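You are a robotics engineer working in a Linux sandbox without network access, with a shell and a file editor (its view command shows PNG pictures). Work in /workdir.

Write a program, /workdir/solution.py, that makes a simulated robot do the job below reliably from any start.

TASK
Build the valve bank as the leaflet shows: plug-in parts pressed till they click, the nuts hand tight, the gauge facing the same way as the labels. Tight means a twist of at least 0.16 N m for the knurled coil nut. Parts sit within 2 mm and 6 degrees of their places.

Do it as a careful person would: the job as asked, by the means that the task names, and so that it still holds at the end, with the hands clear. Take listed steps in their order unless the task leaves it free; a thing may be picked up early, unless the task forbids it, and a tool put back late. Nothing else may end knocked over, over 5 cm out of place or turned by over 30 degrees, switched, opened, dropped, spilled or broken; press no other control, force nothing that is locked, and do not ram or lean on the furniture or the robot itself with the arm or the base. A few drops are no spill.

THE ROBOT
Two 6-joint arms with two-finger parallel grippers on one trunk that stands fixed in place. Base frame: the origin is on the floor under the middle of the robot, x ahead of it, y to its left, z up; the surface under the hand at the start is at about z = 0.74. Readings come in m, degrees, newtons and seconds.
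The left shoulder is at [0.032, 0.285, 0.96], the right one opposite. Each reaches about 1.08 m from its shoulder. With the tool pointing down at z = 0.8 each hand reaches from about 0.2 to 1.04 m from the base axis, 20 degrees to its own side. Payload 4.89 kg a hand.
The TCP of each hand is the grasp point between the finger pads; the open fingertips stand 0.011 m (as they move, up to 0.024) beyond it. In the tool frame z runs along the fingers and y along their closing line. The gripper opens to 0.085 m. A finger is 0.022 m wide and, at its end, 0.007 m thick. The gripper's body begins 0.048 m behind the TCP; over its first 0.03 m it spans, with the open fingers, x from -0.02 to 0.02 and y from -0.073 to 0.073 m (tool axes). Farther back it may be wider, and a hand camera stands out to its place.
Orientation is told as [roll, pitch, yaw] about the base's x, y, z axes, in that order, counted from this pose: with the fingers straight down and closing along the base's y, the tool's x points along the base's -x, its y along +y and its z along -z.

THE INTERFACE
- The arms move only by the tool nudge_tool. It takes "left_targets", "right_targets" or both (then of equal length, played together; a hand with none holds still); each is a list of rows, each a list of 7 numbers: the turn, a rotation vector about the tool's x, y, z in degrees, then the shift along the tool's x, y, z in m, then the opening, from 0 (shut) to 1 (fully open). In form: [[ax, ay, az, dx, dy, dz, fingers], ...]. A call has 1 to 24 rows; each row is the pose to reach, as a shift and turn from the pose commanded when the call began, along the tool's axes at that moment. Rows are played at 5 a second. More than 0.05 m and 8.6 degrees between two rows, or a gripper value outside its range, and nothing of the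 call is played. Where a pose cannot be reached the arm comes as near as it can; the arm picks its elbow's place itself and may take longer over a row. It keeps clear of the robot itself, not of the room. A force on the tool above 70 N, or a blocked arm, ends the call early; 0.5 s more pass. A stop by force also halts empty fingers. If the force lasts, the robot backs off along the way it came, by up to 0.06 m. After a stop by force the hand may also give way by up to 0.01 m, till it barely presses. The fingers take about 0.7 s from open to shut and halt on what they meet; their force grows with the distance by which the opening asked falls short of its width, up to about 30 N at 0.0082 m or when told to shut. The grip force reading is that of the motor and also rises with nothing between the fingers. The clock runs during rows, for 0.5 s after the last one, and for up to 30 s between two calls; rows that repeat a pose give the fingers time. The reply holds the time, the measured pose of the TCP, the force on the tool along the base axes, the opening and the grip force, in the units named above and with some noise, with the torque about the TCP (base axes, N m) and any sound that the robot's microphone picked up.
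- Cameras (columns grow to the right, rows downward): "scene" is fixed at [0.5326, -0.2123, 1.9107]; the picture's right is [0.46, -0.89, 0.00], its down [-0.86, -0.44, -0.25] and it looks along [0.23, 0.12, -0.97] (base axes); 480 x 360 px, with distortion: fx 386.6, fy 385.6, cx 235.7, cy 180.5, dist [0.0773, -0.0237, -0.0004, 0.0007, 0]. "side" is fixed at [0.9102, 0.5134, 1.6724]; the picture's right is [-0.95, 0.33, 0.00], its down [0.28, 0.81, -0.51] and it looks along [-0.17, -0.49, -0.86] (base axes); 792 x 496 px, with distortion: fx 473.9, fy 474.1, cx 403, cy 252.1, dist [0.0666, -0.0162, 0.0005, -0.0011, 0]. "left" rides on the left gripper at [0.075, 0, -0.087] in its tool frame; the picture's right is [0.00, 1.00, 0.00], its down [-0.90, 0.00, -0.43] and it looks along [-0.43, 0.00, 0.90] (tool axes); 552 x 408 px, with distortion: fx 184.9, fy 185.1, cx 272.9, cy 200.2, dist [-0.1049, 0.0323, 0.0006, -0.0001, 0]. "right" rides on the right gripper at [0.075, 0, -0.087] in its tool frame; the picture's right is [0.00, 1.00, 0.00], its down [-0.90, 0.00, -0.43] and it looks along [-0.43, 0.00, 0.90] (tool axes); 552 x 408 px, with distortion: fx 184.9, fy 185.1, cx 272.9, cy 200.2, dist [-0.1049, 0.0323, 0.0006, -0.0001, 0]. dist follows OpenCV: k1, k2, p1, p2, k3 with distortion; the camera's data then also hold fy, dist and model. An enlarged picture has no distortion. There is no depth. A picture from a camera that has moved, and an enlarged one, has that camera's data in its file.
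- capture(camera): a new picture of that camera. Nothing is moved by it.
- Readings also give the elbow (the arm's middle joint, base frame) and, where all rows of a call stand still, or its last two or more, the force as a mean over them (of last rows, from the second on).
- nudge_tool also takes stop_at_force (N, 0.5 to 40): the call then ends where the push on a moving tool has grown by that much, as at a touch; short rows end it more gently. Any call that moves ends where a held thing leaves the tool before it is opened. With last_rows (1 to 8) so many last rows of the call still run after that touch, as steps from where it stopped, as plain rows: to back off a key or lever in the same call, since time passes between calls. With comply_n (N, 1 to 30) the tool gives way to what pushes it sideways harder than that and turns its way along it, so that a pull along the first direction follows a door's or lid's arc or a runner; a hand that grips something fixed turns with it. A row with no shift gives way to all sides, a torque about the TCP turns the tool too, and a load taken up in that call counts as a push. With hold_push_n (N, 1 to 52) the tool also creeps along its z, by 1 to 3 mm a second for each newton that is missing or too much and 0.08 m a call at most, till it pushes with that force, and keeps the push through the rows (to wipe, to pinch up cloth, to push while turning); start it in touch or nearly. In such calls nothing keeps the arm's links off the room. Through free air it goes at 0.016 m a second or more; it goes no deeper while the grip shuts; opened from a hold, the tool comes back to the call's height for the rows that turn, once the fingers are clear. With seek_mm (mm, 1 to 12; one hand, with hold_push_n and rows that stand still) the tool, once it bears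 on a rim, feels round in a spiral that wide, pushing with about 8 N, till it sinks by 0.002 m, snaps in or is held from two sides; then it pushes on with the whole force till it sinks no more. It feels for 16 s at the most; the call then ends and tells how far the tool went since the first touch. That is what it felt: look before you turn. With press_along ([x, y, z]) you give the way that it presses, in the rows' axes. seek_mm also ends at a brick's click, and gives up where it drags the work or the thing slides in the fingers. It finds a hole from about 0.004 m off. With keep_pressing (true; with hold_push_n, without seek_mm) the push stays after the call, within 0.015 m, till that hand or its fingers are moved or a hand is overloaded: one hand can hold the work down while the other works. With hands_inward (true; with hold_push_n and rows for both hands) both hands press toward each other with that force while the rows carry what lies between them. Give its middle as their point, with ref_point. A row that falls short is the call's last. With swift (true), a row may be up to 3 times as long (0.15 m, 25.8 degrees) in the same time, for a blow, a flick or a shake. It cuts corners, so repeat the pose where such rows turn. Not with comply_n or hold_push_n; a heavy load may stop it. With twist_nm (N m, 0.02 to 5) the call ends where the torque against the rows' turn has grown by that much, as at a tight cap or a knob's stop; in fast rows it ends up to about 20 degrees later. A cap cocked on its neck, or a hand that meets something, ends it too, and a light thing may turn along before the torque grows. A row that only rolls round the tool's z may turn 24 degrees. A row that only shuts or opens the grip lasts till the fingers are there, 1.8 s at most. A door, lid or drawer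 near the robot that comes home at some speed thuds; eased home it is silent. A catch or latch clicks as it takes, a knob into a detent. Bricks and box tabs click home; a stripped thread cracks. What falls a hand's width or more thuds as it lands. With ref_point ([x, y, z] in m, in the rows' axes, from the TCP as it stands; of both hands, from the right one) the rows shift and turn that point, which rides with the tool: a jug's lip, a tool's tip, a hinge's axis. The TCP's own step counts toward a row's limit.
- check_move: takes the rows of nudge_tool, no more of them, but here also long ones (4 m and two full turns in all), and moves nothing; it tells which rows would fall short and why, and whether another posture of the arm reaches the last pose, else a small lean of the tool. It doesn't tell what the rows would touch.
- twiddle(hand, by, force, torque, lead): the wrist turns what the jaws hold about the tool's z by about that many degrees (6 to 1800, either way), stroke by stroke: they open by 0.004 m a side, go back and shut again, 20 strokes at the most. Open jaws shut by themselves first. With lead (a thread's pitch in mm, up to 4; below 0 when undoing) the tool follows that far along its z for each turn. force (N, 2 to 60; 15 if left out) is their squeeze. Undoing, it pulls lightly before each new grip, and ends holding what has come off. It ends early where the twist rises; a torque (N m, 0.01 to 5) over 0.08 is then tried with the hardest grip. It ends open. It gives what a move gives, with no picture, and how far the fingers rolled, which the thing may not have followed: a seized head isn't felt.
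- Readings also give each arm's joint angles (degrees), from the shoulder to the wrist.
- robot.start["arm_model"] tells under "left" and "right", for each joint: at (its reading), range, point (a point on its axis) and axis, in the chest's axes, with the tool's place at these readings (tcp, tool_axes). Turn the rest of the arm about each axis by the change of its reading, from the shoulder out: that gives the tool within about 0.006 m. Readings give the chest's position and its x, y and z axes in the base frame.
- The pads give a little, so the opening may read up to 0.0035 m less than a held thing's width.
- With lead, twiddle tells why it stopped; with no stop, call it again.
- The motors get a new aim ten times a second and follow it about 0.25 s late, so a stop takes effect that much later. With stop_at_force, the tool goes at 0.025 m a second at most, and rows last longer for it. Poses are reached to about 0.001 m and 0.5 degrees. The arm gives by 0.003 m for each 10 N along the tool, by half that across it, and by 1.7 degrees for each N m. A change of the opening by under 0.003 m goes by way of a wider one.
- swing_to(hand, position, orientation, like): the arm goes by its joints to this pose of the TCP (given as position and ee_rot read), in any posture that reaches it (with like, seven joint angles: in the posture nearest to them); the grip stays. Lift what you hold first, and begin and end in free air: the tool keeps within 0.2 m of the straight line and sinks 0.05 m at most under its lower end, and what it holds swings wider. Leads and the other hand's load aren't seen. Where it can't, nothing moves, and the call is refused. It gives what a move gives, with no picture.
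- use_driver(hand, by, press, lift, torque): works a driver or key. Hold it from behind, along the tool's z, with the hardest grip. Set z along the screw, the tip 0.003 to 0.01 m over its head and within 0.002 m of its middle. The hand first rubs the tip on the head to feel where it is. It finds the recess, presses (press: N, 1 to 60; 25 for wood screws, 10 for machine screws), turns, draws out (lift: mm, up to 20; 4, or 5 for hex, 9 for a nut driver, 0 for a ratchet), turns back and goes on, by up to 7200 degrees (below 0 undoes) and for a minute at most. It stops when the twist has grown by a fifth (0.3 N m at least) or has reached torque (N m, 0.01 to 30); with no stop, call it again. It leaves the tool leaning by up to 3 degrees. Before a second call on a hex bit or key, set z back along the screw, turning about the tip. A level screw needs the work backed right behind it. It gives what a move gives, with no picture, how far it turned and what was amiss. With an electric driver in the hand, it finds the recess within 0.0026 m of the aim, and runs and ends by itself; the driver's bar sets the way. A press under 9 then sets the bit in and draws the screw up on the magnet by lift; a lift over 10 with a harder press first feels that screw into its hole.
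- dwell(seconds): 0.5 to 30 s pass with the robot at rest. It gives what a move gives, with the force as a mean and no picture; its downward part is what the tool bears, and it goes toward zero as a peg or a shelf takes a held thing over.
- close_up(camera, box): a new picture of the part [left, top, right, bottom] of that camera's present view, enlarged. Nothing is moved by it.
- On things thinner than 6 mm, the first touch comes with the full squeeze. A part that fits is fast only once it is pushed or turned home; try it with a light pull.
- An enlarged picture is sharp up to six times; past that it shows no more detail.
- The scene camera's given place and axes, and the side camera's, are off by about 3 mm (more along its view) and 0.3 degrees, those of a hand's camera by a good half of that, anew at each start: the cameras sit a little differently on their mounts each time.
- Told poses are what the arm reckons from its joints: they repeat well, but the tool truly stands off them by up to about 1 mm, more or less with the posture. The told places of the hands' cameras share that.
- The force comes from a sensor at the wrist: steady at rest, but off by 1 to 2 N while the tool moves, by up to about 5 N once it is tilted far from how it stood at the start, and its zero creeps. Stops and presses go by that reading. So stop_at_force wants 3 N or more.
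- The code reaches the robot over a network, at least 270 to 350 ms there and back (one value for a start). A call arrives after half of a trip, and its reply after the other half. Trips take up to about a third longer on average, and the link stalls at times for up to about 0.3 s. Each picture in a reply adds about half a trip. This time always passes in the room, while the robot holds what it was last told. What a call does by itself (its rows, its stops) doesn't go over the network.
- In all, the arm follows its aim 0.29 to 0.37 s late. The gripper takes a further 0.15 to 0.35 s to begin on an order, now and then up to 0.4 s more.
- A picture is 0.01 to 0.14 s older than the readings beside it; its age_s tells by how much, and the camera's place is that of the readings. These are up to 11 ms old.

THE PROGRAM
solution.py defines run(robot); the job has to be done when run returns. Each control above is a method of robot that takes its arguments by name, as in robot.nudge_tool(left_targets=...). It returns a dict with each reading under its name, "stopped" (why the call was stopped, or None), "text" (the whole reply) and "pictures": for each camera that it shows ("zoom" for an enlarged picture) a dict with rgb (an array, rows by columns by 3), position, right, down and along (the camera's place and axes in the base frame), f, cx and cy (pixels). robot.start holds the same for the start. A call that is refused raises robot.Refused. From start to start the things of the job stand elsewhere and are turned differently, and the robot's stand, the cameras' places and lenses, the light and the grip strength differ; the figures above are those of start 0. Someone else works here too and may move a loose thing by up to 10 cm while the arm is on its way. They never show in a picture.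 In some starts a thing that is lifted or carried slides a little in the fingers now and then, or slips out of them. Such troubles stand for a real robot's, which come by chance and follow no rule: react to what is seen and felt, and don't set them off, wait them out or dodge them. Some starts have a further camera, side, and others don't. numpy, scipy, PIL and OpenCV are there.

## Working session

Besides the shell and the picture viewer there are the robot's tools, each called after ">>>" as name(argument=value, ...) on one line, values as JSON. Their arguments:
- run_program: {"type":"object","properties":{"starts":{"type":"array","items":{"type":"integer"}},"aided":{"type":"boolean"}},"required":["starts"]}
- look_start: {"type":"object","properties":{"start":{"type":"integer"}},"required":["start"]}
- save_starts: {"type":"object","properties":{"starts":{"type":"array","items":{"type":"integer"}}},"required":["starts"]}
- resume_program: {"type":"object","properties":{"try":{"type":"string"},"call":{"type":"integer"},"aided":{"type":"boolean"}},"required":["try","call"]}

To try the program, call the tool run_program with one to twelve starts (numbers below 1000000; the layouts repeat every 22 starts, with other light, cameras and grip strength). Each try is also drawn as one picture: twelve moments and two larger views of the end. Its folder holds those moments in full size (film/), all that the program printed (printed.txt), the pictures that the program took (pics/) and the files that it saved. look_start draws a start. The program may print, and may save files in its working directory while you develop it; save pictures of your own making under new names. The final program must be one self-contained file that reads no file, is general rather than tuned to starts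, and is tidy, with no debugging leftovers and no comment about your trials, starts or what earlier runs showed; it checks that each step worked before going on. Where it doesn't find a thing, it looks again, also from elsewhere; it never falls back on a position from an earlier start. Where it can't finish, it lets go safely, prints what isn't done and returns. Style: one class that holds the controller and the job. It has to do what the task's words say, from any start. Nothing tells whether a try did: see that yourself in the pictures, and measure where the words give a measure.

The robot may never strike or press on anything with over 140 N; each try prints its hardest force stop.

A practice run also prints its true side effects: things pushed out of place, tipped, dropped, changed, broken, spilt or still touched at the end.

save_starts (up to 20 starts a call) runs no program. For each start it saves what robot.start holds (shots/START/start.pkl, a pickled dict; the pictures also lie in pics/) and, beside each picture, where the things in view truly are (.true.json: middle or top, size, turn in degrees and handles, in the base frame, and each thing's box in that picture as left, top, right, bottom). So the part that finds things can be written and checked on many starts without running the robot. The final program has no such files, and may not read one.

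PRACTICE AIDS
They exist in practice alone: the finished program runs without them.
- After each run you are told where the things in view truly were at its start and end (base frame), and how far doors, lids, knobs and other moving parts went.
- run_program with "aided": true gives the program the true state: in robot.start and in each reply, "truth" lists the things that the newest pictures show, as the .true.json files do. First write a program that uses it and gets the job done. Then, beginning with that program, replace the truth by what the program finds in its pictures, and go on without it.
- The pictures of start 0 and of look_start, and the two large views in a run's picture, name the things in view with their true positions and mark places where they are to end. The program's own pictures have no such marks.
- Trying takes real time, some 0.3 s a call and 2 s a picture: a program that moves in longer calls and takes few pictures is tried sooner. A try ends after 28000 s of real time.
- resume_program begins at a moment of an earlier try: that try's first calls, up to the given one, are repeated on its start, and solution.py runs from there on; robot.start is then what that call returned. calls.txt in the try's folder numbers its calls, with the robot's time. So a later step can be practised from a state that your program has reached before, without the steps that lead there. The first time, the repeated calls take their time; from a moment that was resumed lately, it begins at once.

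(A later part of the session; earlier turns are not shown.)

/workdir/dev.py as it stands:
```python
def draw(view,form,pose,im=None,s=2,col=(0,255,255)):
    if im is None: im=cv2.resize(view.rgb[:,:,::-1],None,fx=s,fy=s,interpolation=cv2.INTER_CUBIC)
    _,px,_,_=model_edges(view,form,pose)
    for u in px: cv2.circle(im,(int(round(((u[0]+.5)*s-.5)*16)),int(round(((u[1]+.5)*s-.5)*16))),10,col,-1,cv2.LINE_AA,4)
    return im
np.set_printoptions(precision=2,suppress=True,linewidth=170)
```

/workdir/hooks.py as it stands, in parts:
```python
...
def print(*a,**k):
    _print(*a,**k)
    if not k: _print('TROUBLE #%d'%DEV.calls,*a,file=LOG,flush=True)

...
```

```bash
cd /workdir && sed -n 330,600p src/g_job.py; cat hooks.py; cat mk.sh lg.sh; cat om.py rp.py
```

```text
        self.lower(moved(goal, -4 * MM * Z), MM, 3)
        left = self.tool() @ self.load.pose
        self.let_go(move.leaving, free)
        self.loose.append(Record(kind=kind, pose=moved(pose, (left - pose)[:3, 3] * [1, 1, 0]), level=move.target.level))

    def put_back(self):
        """Sets the held part down where it came from, as well as its pose in the fingers is known."""
        load = self.load
        goal = load.source @ inverse(load.pose)
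        if not reachable(self.hand, goal) or not best_fit(height_maps(self.things()), self.hand, [goal], load.grip.width):
            goal = load.taken_at
        self.suspects.append(load.source[:3, 3])
        self.travel(moved(goal, HOVER * Z))
        free = self.sense("wrist_force")[2]
        self.lower(moved(goal, -MM * Z), 2 * MM, 3)
        self.let_go(load.slack, free)

    # -------- fitting

    def align(self, step):
        """The manifold's pose as it shows from where the hand is now. Checks the part on which this step builds."""
        view = self.look(self.seat(step)[:3, 3] * [1, 1, 0] + Z * (self.manifold[2, 3] + 0.01), 0.075)
        manifold, share = best_of(self.locate(view, MANIFOLD, self.manifold @ shift(x * MM, y * MM), (1, 1, 1, 0.1, 0.1, 0.15),
                                              reaches=(4, 3, 2, 2)) for x, y in ((0, 0), (-1, -1), (-1, 1), (1, -1), (1, 1)))
        return manifold if share > 0.6 else self.manifold

    def feel_down(self, goal, step, free, home):
        """Lowers the held part, giving way to what guides it sideways, till it is home or gets no farther.

        Returns the goal as it has been shifted and the height above it.
        """
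        above = before = np.inf
        while above > home and not before - above < MM:
            before, above = above, self.lower(goal, step, 4)
            if self.reading["stopped"]:
                goal = moved(goal, ((self.tool() - goal)[:3, 3] + 0.15 * MM * (self.sense("wrist_force") - free)) * [1, 1, 0])
        return goal, above

    def enter(self, step, move):
        """Brings the held part into its hole or onto its pins. Returns the tool's pose for the seat and the free force."""
        kind, place = self.load.kind, inverse(self.manifold) @ move.target.pose
        entry = KINDS[kind].entry - (move.target.pose - self.seat(step))[2, 3]
        for attempt in range(3):
            self.bring(self.manifold @ place, entry + 0.016)
            goal = self.align(step) @ place @ inverse(self.load.pose)
            self.move(moved(goal, (entry + 3 * MM) * Z))
            self.settle(moved(goal, (entry + 3 * MM) * Z))
            free = self.sense("wrist_force")
            home = entry - 1.5 * MM if KINDS[kind].clicks or kind == "nut" else 2.5 * MM
            goal, above = self.feel_down(goal, 3 * MM if kind == "coil" else 1.2 * MM, free, home)
            if above > home and attempt and kind != "gasket":
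                self.play([self.tool()] * 3, hold_push_n=8, seek_mm=4, press_along=(-Z @ goal[:3, :3]).tolist())
                above = (self.tool() - goal)[2, 3]
                goal = moved(self.tool(), -above * Z)
            if above < home:
                return goal, free[2]
            self.move(moved(self.tool(), (entry + 0.016 - above) * Z))
        raise Trouble(f"the {kind} doesn't go in")

    def clicked(self):
        return self.sounds[-1:] == ["snap"]

    def press(self, goal, free):
        """Presses the held part home in small steps."""
        for _ in range(12):
            if self.clicked() or self.sense("wrist_force")[2] - free > 24 or (self.tool() - goal)[2, 3] < -2 * MM:
                return
            self.play([moved(self.tool(), -1.5 * MM * Z)] * 3)

    def press_on_top(self, step):
        """Presses a part that stands in its place home with the fingertips."""
        kind, maps = STEPS[step][0], height_maps(self.fixed(self.done - {step}) + things_of(self.loose))
        height, gap = KINDS[kind].top
        choices = grips([X, Y], gap, height * Z, 0, LEANS[:4], aside=9)
        hand, poses, _ = easiest(maps, [[self.seat(step) @ grip.pose] for grip in choices], gap * MM)
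        self.use(hand)
        self.travel(moved(poses[0], HOVER * Z), gap * MM)
        goal = self.align(step) @ inverse(self.manifold) @ poses[0]
        self.settle(moved(goal, HOVER * Z))
        self.lower(moved(goal, -2 * MM * Z), 2 * MM, 4)
        self.play([self.tool()] * 6, hold_push_n=30 if KINDS[kind].clicks else 5, press_along=(-Z @ goal[:3, :3]).tolist())
        self.rise()

    def misfit(self, step, pose):
        """How far the part that should have this pose is off it, as seen from where the hand is. None if it isn't there."""
        form = SHAPES[STEPS[step][0]]
        pose = self.align(step) @ inverse(self.manifold) @ pose
        view = self.look_at(form, pose)
        seen, share = best_of(self.locate(view, form, moved(pose, height * MM * Z), (0.5, 0.5, 2, 1, 1, 2), reaches=(10, 6, 4, 3, 2, 2))
                              for height in (0, 5))
        return length(carry(seen, form.middle) - carry(pose, form.middle)) if share > 0.35 else None

    def screw_down(self, step):
        """Turns the nut down stroke by stroke till the fingers slip on it at more than the twist asked for."""
        seat = self.seat(step)
        hand, poses, slack = widest_stroke(height_maps(self.fixed(self.done - {step}) + things_of(self.loose)), seat)
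        self.use(hand)
        opened = 0.0256 + 2 * slack
        self.travel(moved(poses[0], 0.025 * Z), opened)
        correction = self.align(step) @ inverse(self.manifold)
        poses = [moved(correction @ pose, Z * (MM + LEAD * ROW_TURN / 360 * (len(poses) - number)))
                 for number, pose in enumerate(poses)]
        if self.lower(poses[0], 4 * MM) > 2 * MM:
            raise Trouble("the fingers touch something on the way to the nut")
        shut, tight = 0, 0
        for _ in range(int(3200 / ROW_TURN / (len(poses) - 1)) + 4):
            self.settle(poses[0], 0.8 * MM)
            self.fingers(shut)
            if abs(self.sense("finger_gap") - 0.0256) > 4 * MM:
                raise Trouble("the nut isn't between the fingers")
            if not shut and self.sense("gripper_force") > TIGHTENING_GRIP + 2:
                shut = self.sense("finger_gap") - 8.2 * MM * TIGHTENING_GRIP / self.sense("gripper_force")
            self.play(poses[1:])
            twist = self.twist_about(seat)
            self.fingers(opened)
            twist -= self.twist_about(seat)
            tight = tight + 1 if twist > 0.7 * TIGHT else 0
            if tight >= 3 and twist > TIGHT or tight >= 6:
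                return self.rise()
            self.play(poses[::-1][1:])
        raise Trouble("the nut doesn't get tight")

    def twist_about(self, pose):
        return (self.sense("ft_torque") + np.cross((self.tool() - pose)[:3, 3], self.sense("wrist_force")))[2]

    def install(self, step, move):
        kind, pose = self.load.kind, moved(move.target.pose, Z * (self.seat(step) - move.target.pose)[2, 3])
        self.sounds = []
        self.suspects.append(pose[:3, 3])
        goal, free = self.enter(step, move)
        if KINDS[kind].clicks:
            self.press(goal, free)
        if kind == "nut":
            self.relieve(free)
            start = self.tool()
            self.play([turned(start, -Z * angle, carry(start, self.load.pose[:3, 3])) for angle in np.arange(7.5, 91, 7.5)],
                      hold_push_n=3, press_along=(-Z @ start[:3, :3]).tolist())
        self.let_go(move.leaving, free)
        self.done.add(step)
        try:
            self.secure(step, pose)
        except Trouble:
            self.done.discard(step)
            raise
        self.failures = []

    def secure(self, step, pose):
        """Finishes a part that has been let go at its seat and makes sure that it sits there."""
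        kind = STEPS[step][0]
        if kind == "nut":
            self.screw_down(step)
        for attempt in range(3):
            off = self.misfit(step, pose)
            if off is None:
                break
            if off < (2.5 if kind == "nut" else 1.7) * MM and (self.clicked() or not KINDS[kind].clicks or attempt == 2):
                return
            if attempt < 2 and kind != "nut":
                self.press_on_top(step)
        raise Trouble(f"the {kind} doesn't sit in its place")

    # -------- the job

    def plan_for(self, part, goals, things):
        maps = height_maps(things)
        between = stopovers(part.kind, free_places(maps, self.area), self.seat(len(STEPS) - 1))
        return plan(maps, part, goals, between, {hand: self.tool(hand) for hand in SIDES}, self.failures)

    def shift_aside(self, part):
        """Sets a part down where it is in no one's way and the finished bank isn't in its way."""
        places = free_places(height_maps(self.fixed(range(len(STEPS))) + things_of(self.loose)), self.area)
        goals = [stop for stop in stopovers(part.kind, places) if stop.cost < 0.2]
        move = self.plan_for(part, goals, self.things(but=part)) if goals else None
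        if move and self.take(move):
            self.set_down(move)
        return move is not None

    def hemmed_in(self):
        """A loose part that the fitted parts would keep the hand from by the time of its step."""
        for part in self.loose:
            step = max(number for number, (kind, _) in enumerate(STEPS) if kind == part.kind)
            if part.kind != "gasket" and length((part.pose - self.manifold)[:2, 3]) < 0.3 and not getattr(part, "free", False):
                later = [other for other in self.loose if other is not part
                         and any(kind == other.kind for kind, _ in STEPS[step + 1:])]
                if not self.plan_for(part, seatings(part.kind, self.seat(step)), self.fixed(range(step)) + things_of(later)):
                    return part
                part.free = True
        return None

    def advance(self, step):
        """Makes one move toward the step."""
        kind = STEPS[step][0]
        self.find(kind)
        parts = [part for part in self.loose if part.kind == kind]
        moves = [self.plan_for(part, seatings(kind, self.seat(step)), self.things(but=part)) for part in parts]
        move = min((move for move in moves if move), key=lambda move: move.cost, default=None)
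        if move is None:
            others = [other for other in self.loose if 0 < length((other.pose - parts[0].pose)[:2, 3]) < 0.15]
            if not any(self.shift_aside(other) for other in sorted(others, key=lambda other: length((other.pose - parts[0].pose)[:2, 3]))):
                raise Trouble(f"the hands can't get at the {kind}")
        elif not (hemmed := self.hemmed_in()) or not self.shift_aside(hemmed):
            if hemmed:
                hemmed.free = True
            if self.take(move):
                self.install(step, move) if move.target.seat else self.set_down(move)

    def withdraw(self):
        """Frees the hand: what it holds is put back, and it leaves upward."""
        if self.load:
            self.move(moved(self.tool(), 0.02 * Z))
            self.put_back()
        elif self.tool()[2, 3] < TABLE + 0.16:
            self.fingers(self.sense("finger_gap") + 6 * MM * (self.sense("gripper_force") > 5))
            self.rise()

    def build(self):
        troubles, shaken = Counter(), False
        while len(self.done) < len(STEPS):
            step = min(set(range(len(STEPS))) - self.done)
            try:
                if shaken:
                    self.withdraw()
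                    self.search(distinct(self.suspects[-2:]))
                    shaken = False
                self.advance(step)
            except (Trouble, self.robot.Refused) as trouble:
                print(f"Step {step + 1}, {STEPS[step][0]}: {trouble}")
                troubles[step] += 1
                self.failures.append((self.hand, self.tool()))
                if troubles[step] > 10:
                    raise LookupError("it went wrong too often") from trouble
                shaken = True

    def run(self):
        try:
            self.survey()
            self.build()
        except (LookupError, Trouble, self.robot.Refused) as trouble:
            print(f"Stopped: {trouble}")
        for finish in (self.withdraw, lambda: self.travel(PARKED[self.hand])):
            with suppress(Trouble, self.robot.Refused):
                finish()
        undone = [kind for step, (kind, _) in enumerate(STEPS) if step not in self.done]
        print("Not done: " + ", ".join(undone) if undone else "The valve bank is built.")


def run(robot):
    Assembler(robot).run()

# ======== development hooks
import pickle,time,traceback
np.set_printoptions(precision=1,suppress=True,linewidth=200)
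NAMES={id(v):k for k,v in SHAPES.items()}; NAMES.update({id(MANIFOLD):'manifold',id(RACK):'rack',id(HOLDER):'holder',id(LEAFLET):'leaflet'}); FITLOG=open('fits.pkl','wb')
LOG=open('log.txt','w'); DEV=Record(n=0,calls=0,last=None)
def log(*a): print(*a,file=LOG,flush=True)
def draw(view,form,pose,s=1.5):
    im=cv2.resize(view.rgb[:,:,::-1],None,fx=s,fy=s,interpolation=cv2.INTER_CUBIC)
    for u in model_edges(view,form,pose)[1]: cv2.circle(im,(int(round(((u[0]+.5)*s-.5)*16)),int(round(((u[1]+.5)*s-.5)*16))),10,(0,255,255),-1,cv2.LINE_AA,4)
    return im
def hook(name):
    def deco(f):
        old=getattr(Assembler,name); setattr(Assembler,name,lambda s,*a,**k:f(old,s,*a,**k)); return f
    return deco
@hook('call')
def _(old,s,control,**k):
    old(s,control,**k); DEV.calls+=1; r=s.reading; h=s.hand; import sys
    f=sys._getframe(2); who=[]
    while f and len(who)<3:
        if f.f_code.co_name not in('_','<lambda>','play'): who.append(f.f_code.co_name)
        f=f.f_back
    log('  #%d %.0fs'%(DEV.calls,r['time']),'<'.join(who),h[0],np.array(r[h+'_position'])*1000,np.array(r[h+'_ee_rot']),'F',np.array(r[h+'_wrist_force']),'Tz',r[h+'_ft_torque'][2],'gap %.1f'%(r[h+'_finger_gap']*1000),r[h+'_gripper_force'],r.get('heard') or '',(r['stopped'] or '')[:70])
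@hook('look')
def _(old,s,*a):
    v=old(s,*a); DEV.calls+=1; v.n=DEV.calls; v.gap=s.sense('finger_gap'); return v
_fit=fit
def fit(views,form,pose,spread,axes=np.eye(4),reaches=(10,6,4,3,2,2)):
    T,q=_fit(views,form,pose,spread,axes,reaches)
    if len(views)==1 and not hasattr(views[0],'paint') and hasattr(views[0],'n'):
        v=views[0]; name=NAMES.get(id(form),'pads'); key=(v.n,name)
        if DEV.last is None or DEV.last[0]!=key:
            import sys
            f=sys._getframe(1); who=[]
            while f: who.append(f.f_code.co_name); f=f.f_back
            pickle.dump(dict(n=v.n,name=name,pose=v.pose,tool=v.tool,focal=v.focal,centre=v.centre,gap=v.gap,hand=v.hand,who=[w for w in who if w[0] not in '_<'][:5],
                blockers=[(NAMES.get(id(f),'gripper'),p) for f,p in v.blockers],start=pose,spread=spread,axes=axes,reaches=reaches,got=T,share=q),FITLOG); FITLOG.flush()
        if DEV.last is None or DEV.last[0]!=key or q>DEV.last[1]:
            DEV.last=(key,q); cv2.imwrite('o%04d_%s.jpg'%(v.n,name.replace(' ','')),draw(v,form,T))
            log('    fit#%d'%v.n,name,'%.2f'%q,T[:3,3]*1000,'d',(carry(T,form.middle)-carry(pose,form.middle))*1000,rotation_between(pose,T))
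    return T,q
@hook('take')
def _(old,s,m):
    state={k:v for k,v in vars(s).items() if k not in('robot','reading','lenses','fixtures')}
    state['fixtures']=[([MANIFOLD is f,RACK is f,HOLDER is f,LEAFLET is f].index(True),p) for f,p in s.fixtures]
    state['lenses']={h:{k:(v if k!='rgb' else np.zeros(v.shape[:2]+(0,))) for k,v in L.items()} for h,L in s.lenses.items()}
    pickle.dump(state,open('state%04d.pkl'%DEV.calls,'wb'))
    a,b=m.source@m.grip.pose,m.target.pose@m.grip.pose
    log('TAKE after #%d'%DEV.calls,m.part.kind,m.hand,m.source[:3,3]*1000,'->',m.target.pose[:3,3]*1000,'seat' if m.target.seat else 'stop','tilt %.0f>%.0f w%.0f'%(angle_of(-a[2,2]),angle_of(-b[2,2]),m.grip.width*1000),'slack',m.taking*1000,m.leaving*1000,'cost %.2f'%m.cost,m.moves)
    return old(s,m)
@hook('misfit')
def _(old,s,*a):
    r=old(s,*a); log('MISFIT',STEPS[a[0]][0],r and round(r*1000,1),s.sounds); return r
@hook('follow_slip')
def _(old,s):
    a=s.load.pose; old(s); b=s.load.pose; m=SHAPES[s.load.kind].middle
    if a is not b: log('SLIP',s.load.kind,(carry(b,m)-carry(a,m))*1000,rotation_between(a,b))
@hook('twist_about')
def _(old,s,p):
    r=old(s,p); log('    twist %.3f'%r); return r
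for _n in('search','survey'):
    @hook(_n)
    def _(old,s,*a):
        old(s,*a); log('LOOSE',[(p.kind,(p.pose[:3,3]*1000).round().tolist(),round(float(p.pose[2,2]),1),round(float(getattr(p,'merit',0)),2)) for p in s.loose],'missing',s.missing())
@hook('withdraw')
def _(old,s):
    log('WITHDRAW'); return old(s)
_print=print
def print(*a,**k):
    _print(*a,**k)
    if not k: _print('TROUBLE #%d'%DEV.calls,*a,file=LOG,flush=True)

@hook('advance')
def _(old,s,step):
    DEV.tries=getattr(DEV,'tries',Counter())
    if len(s.failures)>=4:
        print('SKIP',step+1); s.failures=[]; s.done.add(step); DEV.skipped=True
        part=[p for p in s.loose if p.kind==STEPS[step][0]]
        return
    return old(s,step)
#!/bin/sh
# usage: mk.sh [extra files]  (no argument: the final program)
cat src/[a-g]_*.py "$@" > solution.py && python3 -m py_compile solution.py && rm -rf __pycache__
#!/bin/sh
# lg.sh run from to : compact log between calls
awk -v a=$2 -v b=$3 '{ if (match($0,/#[0-9]+/)) n=substr($0,RSTART+1,RLENGTH-1)+0; if (n>=a && n<=b) print }' runs/$1/log.txt | awk '/fit#/{k=$1; if(pk!=""&&k!=pk)print pl; pk=k; pl=$0; next} {if(pk!=""){print pl; pk=""} print} END{if(pk!="")print pl}' | sed 's/  */ /g; s/\[ /[/g; s/stopped in row \([0-9]*\) ([a-z ]*): /STOP\1 /; s/the force on the tool changed.*//' | cut -c1-${4:-170}
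import sys,glob
from mont import mont
fs=sorted(glob.glob(f'/workdir/runs/{sys.argv[1]}*/o[0-9]*.jpg'))
sel=[]
for a in sys.argv[3:]:
    lo,hi=(a.split('-')*2)[:2]
    sel+=[f for f in fs if int(lo)<=int(f.split('/')[-1][1:5])<=int(hi)]
c=int(sys.argv[2]); mont(sel,'/workdir/v.png',c,min(1800//c,828)); print([f.split('/')[-1] for f in sel])
from lib import *
import pickle,glob,json
FORMS={**SHAPES,'manifold':MANIFOLD,'rack':RACK,'holder':HOLDER,'leaflet':LEAFLET}
def records(run):
    out=[]
    with open(f'/workdir/runs/{run}/fits.pkl','rb') as f:
        while True:
            try: r=Record(**pickle.load(f)); r.run=run; out.append(r)
            except EOFError: return out
@lru_cache(maxsize=None)
def picmap(run):
    calls=[int(l.split()[0]) for l in open(f'/workdir/runs/{run}/calls.txt') if 'close_up' in l]
    fs=sorted(glob.glob(f'/workdir/runs/{run}/pics/*zoom.png'),key=lambda f:int(f.split('/')[-1].split('_')[0]))
    return dict(zip(calls,fs))
def view_of(r):
    rgb=cv2.imread(picmap(r.run)[r.n])[:,:,::-1]
    v=make_view(dict(rgb=rgb,f=r.focal[0],fy=r.focal[1],cx=r.centre[0],cy=r.centre[1]),r.pose)
    v.tool=r.tool; v.hand=r.hand
    v.blockers=[(FORMS[n] if n!='gripper' else gripper(round(r.gap/MM)),p) for n,p in r.blockers]
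    return v
def draw(view,form,pose,s=1.5):
    im=cv2.resize(view.rgb[:,:,::-1],None,fx=s,fy=s,interpolation=cv2.INTER_CUBIC)
    for u in model_edges(view,form,pose)[1]: cv2.circle(im,(int(round(((u[0]+.5)*s-.5)*16)),int(round(((u[1]+.5)*s-.5)*16))),10,(0,255,255),-1,cv2.LINE_AA,4)
    return im
def sheet(ims,cols,out='/workdir/v.png'):
    while len(ims)%cols: ims.append(ims[0]*0)
    cv2.imwrite(out,np.vstack([np.hstack(ims[i:i+cols]) for i in range(0,len(ims),cols)]))
def runs(pat): return [p.split('/')[-1] for p in sorted(glob.glob(f'/workdir/runs/{pat}*'))]
np.set_printoptions(precision=2,suppress=True,linewidth=200)
```

```bash
cd /workdir && for s in 0 12 21 5 13 3; do echo "== $s"; cat runs/016_start$s/printed.txt | head -30 | cut -c1-150; done; grep -n "pop" runs/016_start12/log.txt | head -5 | cut -c1-200
```

```text
== 0
Step 1, gasket: the fingers haven't closed on the gasket as they should
Step 2, gasket: the gasket isn't where it was
Step 3, gasket: the gasket isn't where it was
Step 4, gasket: the gasket isn't where it was
Step 4, gasket: the gasket isn't where it was
Step 4, gasket: the gasket isn't where it was
Step 4, gasket: the gasket isn't where it was
SKIP 4
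The valve bank is built.
== 12
Step 12, nut: the nut isn't between the fingers
Step 12, nut: the nut isn't between the fingers
Step 12, nut: the nut isn't between the fingers
Stopped: no nut is to be seen
Not done: nut, nut, nut, silencer, silencer, coupling, gauge
== 21
Step 13, nut: the nut doesn't sit in its place
Step 13, nut: the nut doesn't go in
Step 13, nut: the nut doesn't go in
Step 13, nut: the nut doesn't go in
SKIP 13
Step 14, nut: the nut doesn't sit in its place
Stopped: no nut is to be seen
Not done: nut, silencer, silencer, coupling, gauge
== 5
Step 8, blanking block: the blanking block has slipped out of the fingers
Step 12, nut: the nut doesn't sit in its place
Step 12, nut: the nut has slipped out of the fingers
Step 12, nut: the nut doesn't go in
Step 13, nut: the nut doesn't sit in its place
Step 13, nut: the hands can't get at the nut
Step 13, nut: the hands can't get at the nut
Step 13, nut: the hands can't get at the nut
SKIP 13
Step 14, nut: the hands can't get at the nut
Step 14, nut: the hands can't get at the nut
Step 14, nut: the hands can't get at the nut
Step 14, nut: the hands can't get at the nut
SKIP 14
Step 16, silencer: the silencer has slipped out of the fingers
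Step 17, coupling: the coupling doesn't sit in its place
Step 17, coupling: the coupling isn't where it was
Step 17, coupling: the coupling isn't where it was
Step 17, coupling: the coupling isn't where it was
SKIP 17
The valve bank is built.
== 13
Step 3, gasket: the gasket has slipped out of the fingers
Step 3, gasket: the gasket doesn't go in
Step 3, gasket: the gasket doesn't go in
Step 3, gasket: the gasket doesn't go in
SKIP 3
Step 4, gasket: the gasket has slipped out of the fingers
Step 4, gasket: the hands can't get at the gasket
Step 4, gasket: the hands can't get at the gasket
Step 4, gasket: the hands can't get at the gasket
SKIP 4
Step 12, nut: the nut doesn't sit in its place
Step 12, nut: the nut doesn't sit in its place
Step 12, nut: the nut doesn't go in
Step 13, nut: the hands can't get at the nut
Step 13, nut: the hands can't get at the nut
Step 13, nut: the hands can't get at the nut
Step 13, nut: the hands can't get at the nut
SKIP 13
Step 14, nut: the hands can't get at the nut
Step 14, nut: the hands can't get at the nut
Step 14, nut: the hands can't get at the nut
Step 14, nut: the hands can't get at the nut
SKIP 14
The valve bank is built.
== 3
Step 8, blanking block: the hands can't get at the blanking block
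Step 8, blanking block: the hands can't get at the blanking block
Step 8, blanking block: the hands can't get at the blanking block
Step 8, blanking block: the hands can't get at the blanking block
SKIP 8
Step 18, gauge: the hands can't get at the gauge
Step 18, gauge: the fingers touch something on the way to the gauge
Step 18, gauge: the gauge isn't where it was
Step 18, gauge: the fingers touch something on the way to the gauge
SKIP 18
The valve bank is built.
376:  #297 507s move<enter<install r [849.  -83.2 879.6] [-0.3 -0.5 14.9] F [ 0.2 -0.4  1.3] Tz 0.02 gap 25.9 22.0 pop 
```

```bash
cd /workdir && for s in 0 12 21 5 13; do echo "== $s"; awk '/twist/{printf "%s ", $2} /TAKE.*nut/{print ""}' runs/016_start$s/log.txt | awk '{for(i=1;i<NF;i+=2) printf "%.2f ", $i-$(i+1); print ""}'; grep -m1 "fingers<take" runs/016_start$s/log.txt | cut -c1-150; done
```

```text
== 0

0.03 0.01 0.04 0.01 0.00 0.02 0.02 0.01 0.03 0.02 0.00 0.16 0.18 0.14 0.16 0.13 0.19 
0.01 0.03 0.04 0.02 0.04 0.03 0.01 0.01 -0.03 0.02 0.05 0.19 0.14 0.16 0.15 0.13 0.14 
0.03 -0.02 0.02 0.04 0.02 0.02 0.02 -0.01 0.01 0.04 0.01 0.22 0.17 0.17 
  #41 84s fingers<take<shift_aside r [951.8 -96.6 768.6] [  0.3 -20.2   6.7] F [ 0.  0. -1.] Tz 0.0 gap 30.0 29.9  
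== 12



  #39 85s fingers<take<advance r [ 704.8 -269.   780.5] [ 0.  -0.2 -1.5] F [ 0.4 -0.1  0.7] Tz 0.02 gap 31.7 22.0  
== 21

0.03 0.03 0.03 0.02 0.00 0.00 0.03 0.01 0.02 0.00 0.03 0.17 0.18 0.18 
0.02 0.01 0.02 0.01 -0.03 0.02 0.02 0.01 0.00 0.00 0.03 0.15 0.14 0.17 



0.01 0.02 0.03 0.01 -0.00 0.01 0.03 0.03 0.01 0.00 0.01 0.15 0.21 0.17 
  #41 93s fingers<take<advance r [ 670.6 -274.4  780. ] [-0.3  0.  -3.7] F [ 0.1  0.5 -0.4] Tz 0.0 gap 31.9 44.6  
== 5

0.04 0.01 0.04 0.04 0.04 0.03 0.01 0.03 0.03 0.04 0.03 0.19 0.20 0.17 


0.15 0.23 0.26 
0.04 0.02 0.04 0.03 0.02 0.02 0.03 0.02 0.02 0.04 0.02 0.17 0.16 0.18 
  #41 97s fingers<take<advance r [ 711.9 -151.5  779.7] [0.3 0.  0.9] F [-0.1  0.3  0.9] Tz 0.01 gap 31.9 25.4  
== 13

0.03 0.02 0.02 0.00 0.03 0.01 0.00 0.01 0.03 0.03 0.02 0.13 0.15 0.17 
0.20 0.16 0.24 

0.21 0.16 0.17 
  #39 85s fingers<take<advance r [ 703.5 -260.2  779.6] [ 0.   0.3 -6. ] F [-0.2  0.3  0.4] Tz -0.01 gap 32.0 20.7  
```

```bash
cd /workdir && ./lg.sh 016_start12 286 312 165; echo; grep -B1 -A2 "twist 0.1\|twist 0.2" runs/016_start0/log.txt | head -40 | sed 's/  */ /g' | cut -c1-160
```

```text
 #286 491s rise<take<advance r [699.6 96.7 812.5] [-0.4 -0.4 29.9] F [0.7 1. 0.1] Tz -0.01 gap 25.9 21.0 
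 #287 494s travel<bring<enter r [849.8 -82.8 879.6] [0.2 -0.3 14.9] F [1. 0.4 1.3] Tz 0.0 gap 25.9 21.9 
 #288 496s move<settle<travel r [849.7 -82.8 881.7] [0.2 -0.3 14.9] F [0.3 0.5 0.4] Tz -0.01 gap 25.9 21.8 
 fit#289 nut 0.91 [849.2 -82.8 854.9] d [-0.1 -0. 0.1] [-0.1 0.4 0. ]
 fit#290 manifold 0.97 [849.2 -170.1 766.7] d [-0.9 -0.9 -1.3] [-0. 0. 0.1]
 #291 498s move<enter<install r [849. -83.7 866.9] [-0.3 -0.5 14.9] F [0.2 1.9 1. ] Tz 0.0 gap 25.9 21.9 
 #292 500s move<settle<enter r [849.2 -82.2 866.6] [-0.3 -0.4 14.9] F [0.6 0.8 0.1] Tz -0.01 gap 25.9 22.0 
 #293 501s move<settle<enter r [849.2 -83.9 866.5] [0.2 -0.3 15.4] F [0.6 0.8 0.7] Tz 0.0 gap 25.9 21.6 
 #294 502s move<settle<enter r [849.3 -82.2 866.2] [0.2 -0.3 14.9] F [0.4 0.8 0. ] Tz -0.01 gap 25.9 21.7 
 #295 504s move<lower<feel_down r [848.9 -83.4 862.3] [-0.3 -0.4 14.9] F [0.9 1.7 0.9] Tz 0.0 gap 25.9 21.5 STOP5 
 #296 505s move<lower<feel_down r [848.9 -83.3 862.3] [-0.3 -0.4 14.9] F [0. 0.9 0.4] Tz 0.0 gap 25.9 22.1 STOP2 
 #297 507s move<enter<install r [849. -83.2 879.6] [-0.3 -0.5 14.9] F [0.2 -0.4 1.3] Tz 0.02 gap 25.9 22.0 pop 
 fit#298 nut 0.91 [848.6 -83.2 851.8] d [-0.2 -0. -1.1] [-0. 0.2 -0. ]
SLIP nut [0.2 0. 1.1] [-0. 0.2 0. ]
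 fit#299 manifold 0.97 [849.3 -170. 766.8] d [-0.9 1.2 -1.2] [-0. 0. 0.1]
 #300 510s move<enter<install r [849.3 -83.4 868. ] [0.2 -0.3 14.9] F [0.6 1.4 0.6] Tz 0.0 gap 25.9 21.7 
 #301 512s move<lower<feel_down r [849.6 -82.7 861.1] [-0.1 -0.9 14.9] F [0.6 0.5 0.8] Tz 0.0 gap 25.9 21.8 
 #302 515s install<advance<build r [849.7 -82.5 853.8] [-0.3 -1. -75. ] F [0.5 1. 1.2] Tz 0.01 gap 25.9 21.4 
 #303 517s fingers<let_go<install r [849.7 -82.5 853.9] [-0.3 -1. -74.9] F [0.8 1. 1.2] Tz 0.01 gap 38.1 0.0 
 #304 518s rise<let_go<install r [849.7 -82.6 898.3] [-0.2 -1. -74.9] F [0.1 1.3 -0.2] Tz -0.01 gap 38.1 0.1 
 #305 520s fingers<travel<screw_down r [849.6 -82.6 898.5] [-0.3 -1. -74.9] F [-0.4 1.4 0.3] Tz -0.01 gap 40.0 0.0 
 #306 526s travel<screw_down<secure r [849.3 -82.7 880.7] [-0.1 0.2 88. ] F [0.5 1.3 1.3] Tz 0.0 gap 36.0 0.1 
 #307 528s travel<screw_down<secure r [849.4 -83.3 878.8] [0.1 -0.2 102.9] F [0.4 1.3 0.5] Tz 0.0 gap 36.0 0.1 
 fit#308 manifold 0.81 [849. -169.9 766.5] d [0.9 -0.8 -1.5] [-0. -0. 0.1]
 #309 531s move<lower<screw_down r [849.1 -82.6 854.5] [0. 0.2 102.9] F [0.2 0.2 0.5] Tz 0.01 gap 36.0 0.0 
 #310 533s fingers<screw_down<secure r [849.1 -82.4 854.5] [0. 0.2 102.9] F [0.4 0.7 0.8] Tz 0.01 gap 0.0 18.0 
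TROUBLE #310 Step 12, nut: the nut isn't between the fingers
WITHDRAW
 #311 534s fingers<withdraw<build r [849.1 -82.4 854.5] [0. 0.2 102.9] F [0.1 1.1 0.5] Tz 0.01 gap 6.1 0.1 
 #312 536s rise<withdraw<build r [849. -82.7 899.2] [0. 0.2 102.9] F [0.2 1.2 0.6] Tz -0.01 gap 6.1 0.1 

 #440 868s screw_down<secure<install r [850.1 -83. 855.3] [ 0. -0.1 -73.1] F [-0.2 -0.9 -0.2] Tz 0.12 gap 26.0 22.2 
 twist 0.120
 #441 869s fingers<screw_down<secure r [851. -82.8 855.4] [ 0. 0. -73.1] F [ 0. 0.4 -1.2] Tz -0.04 gap 36.1 0.1 
 twist -0.040
--
 #444 882s screw_down<secure<install r [849.7 -82.7 855.5] [ 0.1 -0.1 -72.8] F [ 0. 0.8 -0.5] Tz 0.18 gap 26.0 23.4 
 twist 0.179
 #445 884s fingers<screw_down<secure r [849.7 -82.7 855.5] [ 0.1 -0.1 -73.1] F [ 0.2 0.3 -0.5] Tz 0.0 gap 36.1 0.1 
 twist -0.000
--
 #450 898s screw_down<secure<install r [849.9 -82.9 855.4] [ 0.1 0.1 -72.5] F [1.4 0.5 1.5] Tz 0.14 gap 26.0 23.6 
 twist 0.140
 #451 900s fingers<screw_down<secure r [849.6 -82.9 855. ] [ 0.1 0.1 -72.6] F [ 0.3 0.1 -0.8] Tz 0.0 gap 36.1 0.0 
 twist -0.000
--
 #454 912s screw_down<secure<install r [849.9 -83. 855.5] [ 0.1 0.1 -72.7] F [ 1.3 -0.1 1.8] Tz 0.14 gap 26.0 23.6 
 twist 0.140
 #455 914s fingers<screw_down<secure r [849.9 -83. 855.4] [ 0.1 0.1 -72.8] F [ 0.7 -0.2 -0.5] Tz -0.02 gap 36.1 0.0 
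 twist -0.020
--
 #458 927s screw_down<secure<install r [849.9 -83. 855.7] [ 0.4 -0.2 -73. ] F [ 0.4 -1.4 1. ] Tz 0.14 gap 26.0 22.4 
 twist 0.141
 #459 928s fingers<screw_down<secure r [850.1 -82.9 855.3] [ 0.2 0.1 -73. ] F [ 0.2 -0.2 -0.5] Tz 0.01 gap 35.6 0.0 
 twist 0.010
--
 #462 940s screw_down<secure<install r [850.5 -83.7 855.3] [ 0. -0.1 -72.7] F [ 0.2 -1. -0.4] Tz 0.18 gap 26.0 23.4 
 twist 0.180
 #463 942s fingers<screw_down<secure r [850.4 -82.7 855.5] [ -0.1 -0.2 -73. ] F [ 0.3 0.1 -0.6] Tz -0.01 gap 36.1 0.1 
 twist -0.010
--
 #536 1153s screw_down<secure<install r [ 850. -141.5 855.5] [ 0.1 -0.1 -72.6] F [ 0. 0.5 -0.8] Tz 0.18 gap 26.0 22.7 
 twist 0.180
 #537 1154s fingers<screw_down<secure r [ 850. -141.5 855.6] [ 0.1 -0.1 -73.1] F [ 0.5 0. -0.7] Tz -0.01 gap 36.1 0.1 
 twist -0.010
--
 #540 1166s screw_down<secure<install r [ 850.1 -141.6 854.9] [ 0.1 0. -72.8] F [ 0.2 0.2 -1.3] Tz 0.14 gap 26.0 23.4 
 twist 0.140
 #541 1168s fingers<screw_down<secure r [ 851.1 -141.1 854.9] [ 0.1 0. -72.8] F [ 0.3 0.4 -1.2] Tz 0.0 gap 36.1 0.1 
 twist 0.000
--
```

```bash
cd /workdir && ls shots | head -30 | tr '\n' ' '; ls shots/0 shots/0/pics; python3 -c "
import json,glob
f=sorted(glob.glob('shots/3/pics/*side*.true.json')+glob.glob('shots/3/pics/*scene*.true.json'))[0]
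d=json.load(open(f)); print(type(d)); 
for t in (d if isinstance(d,list) else d.get('things',d))[:30]: print(json.dumps(t)[:260])
"; ls runs/016_start13 | grep -v "^o0\|^state" ; cat lib.py; cat t2.py | head -60; cat t4.py | head -50
```

```text
0 1 10 11 12 13 14 15 16 17 18 19 2 20 21 3 4 5 6 7 8 9 shots/0:
pics
start.pkl

shots/0/pics:
000_left.json
000_left.png
000_left.true.json
000_right.json
000_right.png
000_right.true.json
000_scene.json
000_scene.png
000_scene.true.json
000_side.json
000_side.png
000_side.true.json
<class 'dict'>
{"name": "valve gasket", "centre": [0.751, -0.046, 0.758], "size": [0.032, 0.054, 0.003], "yaw": -82.0, "tilt": 0, "foot_top_z": [0.757, 0.76], "box": [221, 173, 234, 191]}
{"name": "valve gasket", "centre": [0.759, -0.101, 0.758], "size": [0.032, 0.054, 0.003], "yaw": -82.0, "tilt": 0, "foot_top_z": [0.757, 0.76], "box": [238, 169, 252, 187]}
{"name": "valve gasket", "centre": [0.766, -0.157, 0.758], "size": [0.032, 0.054, 0.003], "yaw": -82.0, "tilt": 0, "foot_top_z": [0.757, 0.76], "box": [256, 165, 269, 184]}
{"name": "valve gasket", "centre": [0.774, -0.212, 0.758], "size": [0.032, 0.054, 0.003], "yaw": -82.0, "tilt": 0, "foot_top_z": [0.757, 0.76], "box": [273, 161, 287, 180]}
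{"name": "solenoid coil", "centre": [0.788, 0.225, 0.755], "size": [0.032, 0.032, 0.03], "yaw": -2.0, "tilt": 0, "foot_top_z": [0.74, 0.77], "box": [134, 171, 147, 182]}
{"name": "solenoid coil", "centre": [0.902, 0.269, 0.755], "size": [0.032, 0.032, 0.03], "yaw": -74.0, "tilt": 0, "foot_top_z": [0.74, 0.77], "box": [119, 136, 132, 148]}
{"name": "solenoid coil", "centre": [0.817, 0.106, 0.755], "size": [0.032, 0.032, 0.03], "yaw": 101.0, "tilt": 0, "foot_top_z": [0.74, 0.77], "box": [173, 159, 184, 170]}
{"name": "plug-in valve", "centre": [1.021, -0.107, 0.773], "size": [0.03, 0.072, 0.067], "yaw": 168.0, "tilt": 0, "foot_top_z": [0.74, 0.807], "box": [229, 91, 252, 104]}
{"name": "plug-in valve", "centre": [0.676, 0.327, 0.773], "size": [0.03, 0.072, 0.067], "yaw": -4.0, "tilt": 0, "foot_top_z": [0.74, 0.807], "box": [97, 209, 122, 220]}
{"name": "plug-in valve", "centre": [1.003, 0.139, 0.773], "size": [0.03, 0.072, 0.067], "yaw": -92.0, "tilt": 0, "foot_top_z": [0.74, 0.807], "box": [159, 97, 170, 120]}
{"name": "knurled coil nut", "centre": [0.98, 0.34, 0.746], "size": [0.026, 0.026, 0.012], "yaw": 178.0, "tilt": 0, "foot_top_z": [0.74, 0.752], "box": [99, 116, 108, 125]}
{"name": "knurled coil nut", "centre": [0.699, 0.105, 0.746], "size": [0.026, 0.026, 0.012], "yaw": -45.0, "tilt": 0, "foot_top_z": [0.74, 0.752], "box": [177, 197, 186, 206]}
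{"name": "knurled coil nut", "centre": [0.673, 0.033, 0.746], "size": [0.026, 0.026, 0.012], "yaw": 13.0, "tilt": 0, "foot_top_z": [0.74, 0.752], "box": [200, 203, 209, 212]}
{"name": "blanking block", "centre": [0.746, -0.429, 0.748], "size": [0.03, 0.052, 0.016], "yaw": -92.0, "tilt": 0, "foot_top_z": [0.74, 0.756], "box": [343, 166, 349, 179]}
{"name": "manifold gauge", "centre": [0.714, -0.406, 0.757], "size": [0.042, 0.022, 0.063], "yaw": -139.0, "tilt": 65, "foot_top_z": [0.724, 0.789], "box": [334, 176, 345, 183]}
{"name": "supply coupling", "centre": [0.783, -0.485, 0.758], "size": [0.019, 0.016, 0.036], "yaw": 47.0, "tilt": 0, "foot_top_z": [0.74, 0.776]}
calls.txt
film
film.png
fits.pkl
log.txt
pics
printed.txt
solution.py
import glob,pickle,sys,time,os
for f in sorted(glob.glob('/workdir/src/[a-f]_*.py')): exec(compile(open(f).read(),f,'exec'))
exec(open('/workdir/dev.py').read())
from util import truth
def survey(i):
    out=[]
    for d in pickle.load(open(glob.glob(f'/workdir/runs/01[34]_start{i}/survey.pkl')[0],'rb')):
        v=make_view(d['pic'],d['pose']); v.tool=d['tool']; v.hand=d['hand']; v.blockers=[(gripper(85),d['tool'])]; out.append(v)
    return out
def tile(ims,cols,path='/workdir/v.png',w=None):
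    ims=list(ims)
    if w: ims=[cv2.resize(i,(w,int(w*i.shape[0]/i.shape[1])),interpolation=cv2.INTER_AREA) for i in ims]
    ims=[cv2.resize(i,ims[0].shape[1::-1]) for i in ims]
    while len(ims)%cols: ims.append(ims[0]*0)
    cv2.imwrite(path,np.vstack([np.hstack(ims[i:i+cols]) for i in range(0,len(ims),cols)]))
def ortho_of(vs,z=0.74,res=0.002,get=lambda v:v.rgb):
    xs=np.arange(1.25,0.5,-res); ys=np.arange(0.62,-0.92,-res)
    P=np.stack([*np.meshgrid(xs,ys,indexing='ij'),np.full((len(xs),len(ys)),z)],-1)
    best=np.full(P.shape[:2],9.); out=np.zeros(P.shape,np.uint8)
    for v in vs:
        px=project(v,P); ok=in_picture(v,px)&(px[...,1]<v.size[1]-45); d=np.where(ok,length((P-v.eye)[...,:2]),9)
        im=cv2.remap(get(v),px.astype(np.float32),None,cv2.INTER_LINEAR); m=d<best; out[m]=im[m]; best=np.minimum(best,d)
    return out
from lib import *
COL=np.array([(0,0,0),(90,90,90),(150,150,150),(255,255,255),(40,40,40),(80,130,170),(0,0,255),(0,128,255),(0,170,170),(0,255,255),(0,200,0),(255,0,0)],np.uint8)
def prep(i):
    vs=survey(i)
    for h in SIDES:
        b=bench_colour([v for v in vs if v.hand==h])
        for v in vs:
            if v.hand==h: v.paint=paints(v,b); v.bench=b
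    return vs
if __name__=='__main__':
  ims=[]; out={}
  for i in range(22):
    t=time.time(); vs=prep(i)
    M=find_fixture(vs,MANIFOLD,TABLE+0.028,TABLE+0.028,range(-42,43,3))
    R=find_fixture(vs,RACK,TABLE,TABLE+0.012,range(-90,90,6)); H=find_fixture(vs,HOLDER,TABLE,TABLE+0.018,range(-90,90,6))
    L=find_leaflet(vs,M)
    plan,p=mosaic(vs,TABLE); im=COL[p].copy()
    s='%2d'%i
    for f,T in((MANIFOLD,M),(RACK,R),(HOLDER,H),(LEAFLET,L)):
        cv2.polylines(im,[cv2.convexHull(project(plan,carry(T,f.hull)).astype(np.int32))],True,(255,0,255),2)
        s=' %d | %.0f %.0f %.1f %.1f'%(i,*T[:3,3]*1000,heading(T[:3,0]))
    print(s,'%.1fs'%(time.time()-t)); cv2.putText(im,str(i),(5,30),0,1,(0,255,255),2); ims.append(im); out[i]=(M,R,H,L)
  tile(ims,4,w=400); pickle.dump(out,open('fix.pkl','wb'))
from t2 import *
FIX=pickle.load(open('fix.pkl','rb'))
ALL=['gasket']*4+['red valve','blue valve','green valve','blanking block']+['coil']*3+['nut']*3+['silencer']*2+['coupling','gauge']
NAME={'gasket':'valve gasket','blanking block':'blanking block','coil':'solenoid coil','nut':'knurled coil nut','coupling':'supply coupling','gauge':'manifold gauge'}
def one(i):
    t=time.time(); vs=prep(i); fixed=list(zip((MANIFOLD,RACK,HOLDER,LEAFLET),FIX[i]))
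    parts=spot(vs,ALL,fixed); T=truth(i); s=''; worst=0
    for p in parts:
        c=carry(p.pose,SHAPES[p.kind].middle)
        if p.kind=='silencer': e=0
        else: e=min([length(np.array(x['centre'])-c) for x in T if x['name']==NAME.get(p.kind,'plug-in valve')] or [9])*1000
        up=p.pose[2,2]
        if e>3 or p.merit<0.4 or (up<0.99 and not(p.kind=='gauge' and p.pose[2,0]<-0.99)): s+=' [%s %.2f=%.2f*%.2f e%.0f up%.1f]'%(p.kind,p.merit,p.share,p.suits,e,up)
    far=[q for q in spot.all if min(length(carry(q.pose,SHAPES[q.kind].middle)-carry(p.pose,SHAPES[p.kind].middle)) for p in parts)>0.03]
    q=max(far,key=lambda q:q.merit) if far else None
    print(i,len(parts),'%.0fs'%(time.time()-t),len(spot.all),s,'| false',q and '%s %.2f'%(q.kind,q.merit),flush=True)
    return [(p.kind,p.pose) for p in parts]
if __name__=='__main__':
    from multiprocessing import Pool
    cv2.setNumThreads(1)
    ids=[int(a) for a in sys.argv[1:]] or list(range(22))
    with Pool(2) as p: R=p.map(one,ids,1)
    if len(ids)==22: pickle.dump(R,open('parts.pkl','wb'))
```

```bash
cd /workdir && cat t6.py; cat t7.py; cat mont.py; ls runs | tr '\n' ' '; df -h . | tail -1
```

```text
from t4 import *
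PARTS=pickle.load(open('parts.pkl','rb'))
def sim(i):
    t0=time.time(); M=FIX[i][0].copy(); M[2,3]=0.768; fixed=list(zip((MANIFOLD,RACK,HOLDER,LEAFLET),(M,*FIX[i][1:])))
    parts=[Record(kind=k,pose=p) for k,p in PARTS[i]]
    area=np.array([p.pose[:3,3] for p in parts]+[T[:3,3] for _,T in fixed])
    out=''; n=0; tools={h:moved(DOWN,(0.45,0.58*SIDES[h],1.05)) for h in SIDES}
    for kind,seat in STEPS:
        s=''
        for k in range(5):
            ms=[]
            for p in [p for p in parts if p.kind==kind]:
                maps=height_maps(fixed+things_of([q for q in parts if q is not p]))
                m=plan(maps,p,seatings(kind,M@seat),stopovers(kind,free_places(maps,area)),tools)
                if m: ms.append(m); m.maps=maps
                if m and m.cost<1.7: break
            if not ms:
                s+='FAIL'; p=[p for p in parts if p.kind==kind][0]; maps=height_maps(fixed+things_of([q for q in parts if q is not p]))
                def feas(stops):
                    o=set()
                    for st in stops:
                        for h in SIDES:
                            for j in np.flatnonzero(np.isfinite(grip_costs(kind,st,h,None)))[:150]:
                                g=KINDS[kind].grips[j]
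                                if best_fit(maps,h,[q@g.pose for q in stroke(kind,st)],g.width): o.add((h[0],int(j)))
                    return sorted(o)
                a=feas(likenesses(p)); b=feas(seatings(kind,M@seat)[:2])
                s+='(%s yaw%.0f pick %s seat %s) '%((carry(inverse(M),p.pose[:3,3])*1000).round(),heading(p.pose[:3,2] if p.pose[2,2]<0.9 else p.pose[:3,0]),a if len(a)<8 else len(a),b if len(b)<8 else len(b)); parts=[q for q in parts if q is not p]; fixed.append((SHAPES[kind],M@seat)); break
            m=min(ms,key=lambda m:m.cost); n+=1
            a,b=m.source@m.grip.pose,m.target.pose@m.grip.pose
            r=route(m.maps,m.hand,tools[m.hand],shift(z=HOVER)@a,m.grip.width+0.01); tools[m.hand]=shift(z=HOVER)@b
            s+='%s%.0f>%.0f%s%s%s '%(m.hand[0].upper(),angle_of(-a[2,2]),angle_of(-b[2,2]),'s' if m.grip.width<0.011 else '','!'*int(m.taking<0.003)+'?'*int(m.leaving<0.003),'' if r else 'NOROUTE')
            m.part.pose=m.target.pose
            if m.target.seat: parts=[q for q in parts if q is not m.part]; fixed.append((SHAPES[kind],M@seat)); break
        if s!='R0>0 ' and ('FAIL' in s or 'NOR' in s or not os.environ.get('Q')): out+=kind[:3]+':'+s
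    out and print(i,(M[:2,3]*1000).round(),n,'%.0fs'%(time.time()-t0),out,flush=True)
if __name__=='__main__':
    from multiprocessing import Pool
    cv2.setNumThreads(1)
    for k,K in KINDS.items():
        if k in('blue valve','green valve'): continue
        d=[depth_in(SHAPES[k],carry(g.pose,gripper_points(round(g.width*1000)+1))).max()*1000 for g in K.grips]
        print(k,len(d),'%.1f'%max(d),end='; ')
    print()
    ids=[int(a) for a in sys.argv[1:]] or list(range(22))
    with Pool(2) as p: p.map(sim,ids,1)
from t6 import *
def world(i,upto):
    M=FIX[i][0].copy(); M[2,3]=0.768; fixed=list(zip((MANIFOLD,RACK,HOLDER,LEAFLET),(M,*FIX[i][1:])))
    area=np.array([p[:3,3] for k,p in PARTS[i]]+[T[:3,3] for _,T in fixed])
    return M,fixed+[(SHAPES[k],M@s) for k,s in STEPS[:upto]],area
if __name__=='__main__':
  for i in (3,0,10,5,19):
    M,fixed,area=world(i,17); maps=height_maps(fixed); seat=M@STEPS[17][1]; pl=free_places(maps,area)
    tools={h:moved(DOWN,(0.45,0.58*SIDES[h],1.05)) for h in SIDES}; s=''
    for down,_ in KINDS['gauge'].rests[1:]:
      for yaw in (0,130):
        p=Record(kind='gauge',pose=resting(SHAPES['gauge'],down,pl[1],yaw)); s+='| '
        holes=[Record(pose=seat@shift(z=0.005)@turn(Z,y),cost=0.5,seat=False,hole=True) for y in range(15,360,15)]
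        for k in range(5):
            m=plan(maps,p,seatings('gauge',seat),stopovers('gauge',pl)+holes,tools)
            if not m: s+='FAIL '; break
            a,b=m.source@m.grip.pose,m.target.pose@m.grip.pose
            s+='%s%.0f>%.0f%s '%(m.hand[0].upper(),angle_of(-a[2,2]),angle_of(-b[2,2]),'h'*hasattr(m.target,'hole')); p.pose=m.target.pose
            if m.target.seat: break
    print(i,s)
import cv2,glob,numpy as np,sys
def mont(fs,out,cols=3,w=640):
    ims=[]
    for f in fs:
        im=cv2.imread(f); im=cv2.resize(im,(w,int(w*408/552)),interpolation=cv2.INTER_CUBIC)
        cv2.putText(im,f.split('/')[-1][:-4],(5,20),0,0.6,(0,255,255),2); ims.append(im)
    while len(ims)%cols: ims.append(ims[0]*0)
    cv2.imwrite(out,np.vstack([np.hstack(ims[i:i+cols]) for i in range(0,len(ims),cols)]))
if __name__=='__main__':
    d=sys.argv[1]; a=int(sys.argv[2]); b=int(sys.argv[3])
    fs=sorted(glob.glob(f'/workdir/runs/{d}*/pics/*.png'))
    fs=[f for f in fs if a<=int(f.split('/')[-1].split('_')[0])<=b]
    cols=int(sys.argv[4]) if len(sys.argv)>4 else 3
    mont(fs,sys.argv[5] if len(sys.argv)>5 else '/workdir/v.png',cols,1920//cols)
003_start21 004_start21 005_start21 005_start3 006_start4 007_start4 008_start4 009_start4 010_start4 011_start4 012_start4 013_start0 013_start1 013_start10 013_start2 013_start3 013_start4 013_start5 013_start6 013_start7 013_start8 013_start9 014_start11 014_start12 014_start13 014_start14 014_start15 014_start16 014_start17 014_start18 014_start19 014_start20 014_start21 015_start13 016_start0 016_start12 016_start13 016_start21 016_start3 016_start5 /dev/vda        252G  2.8G   79G   4% /
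```

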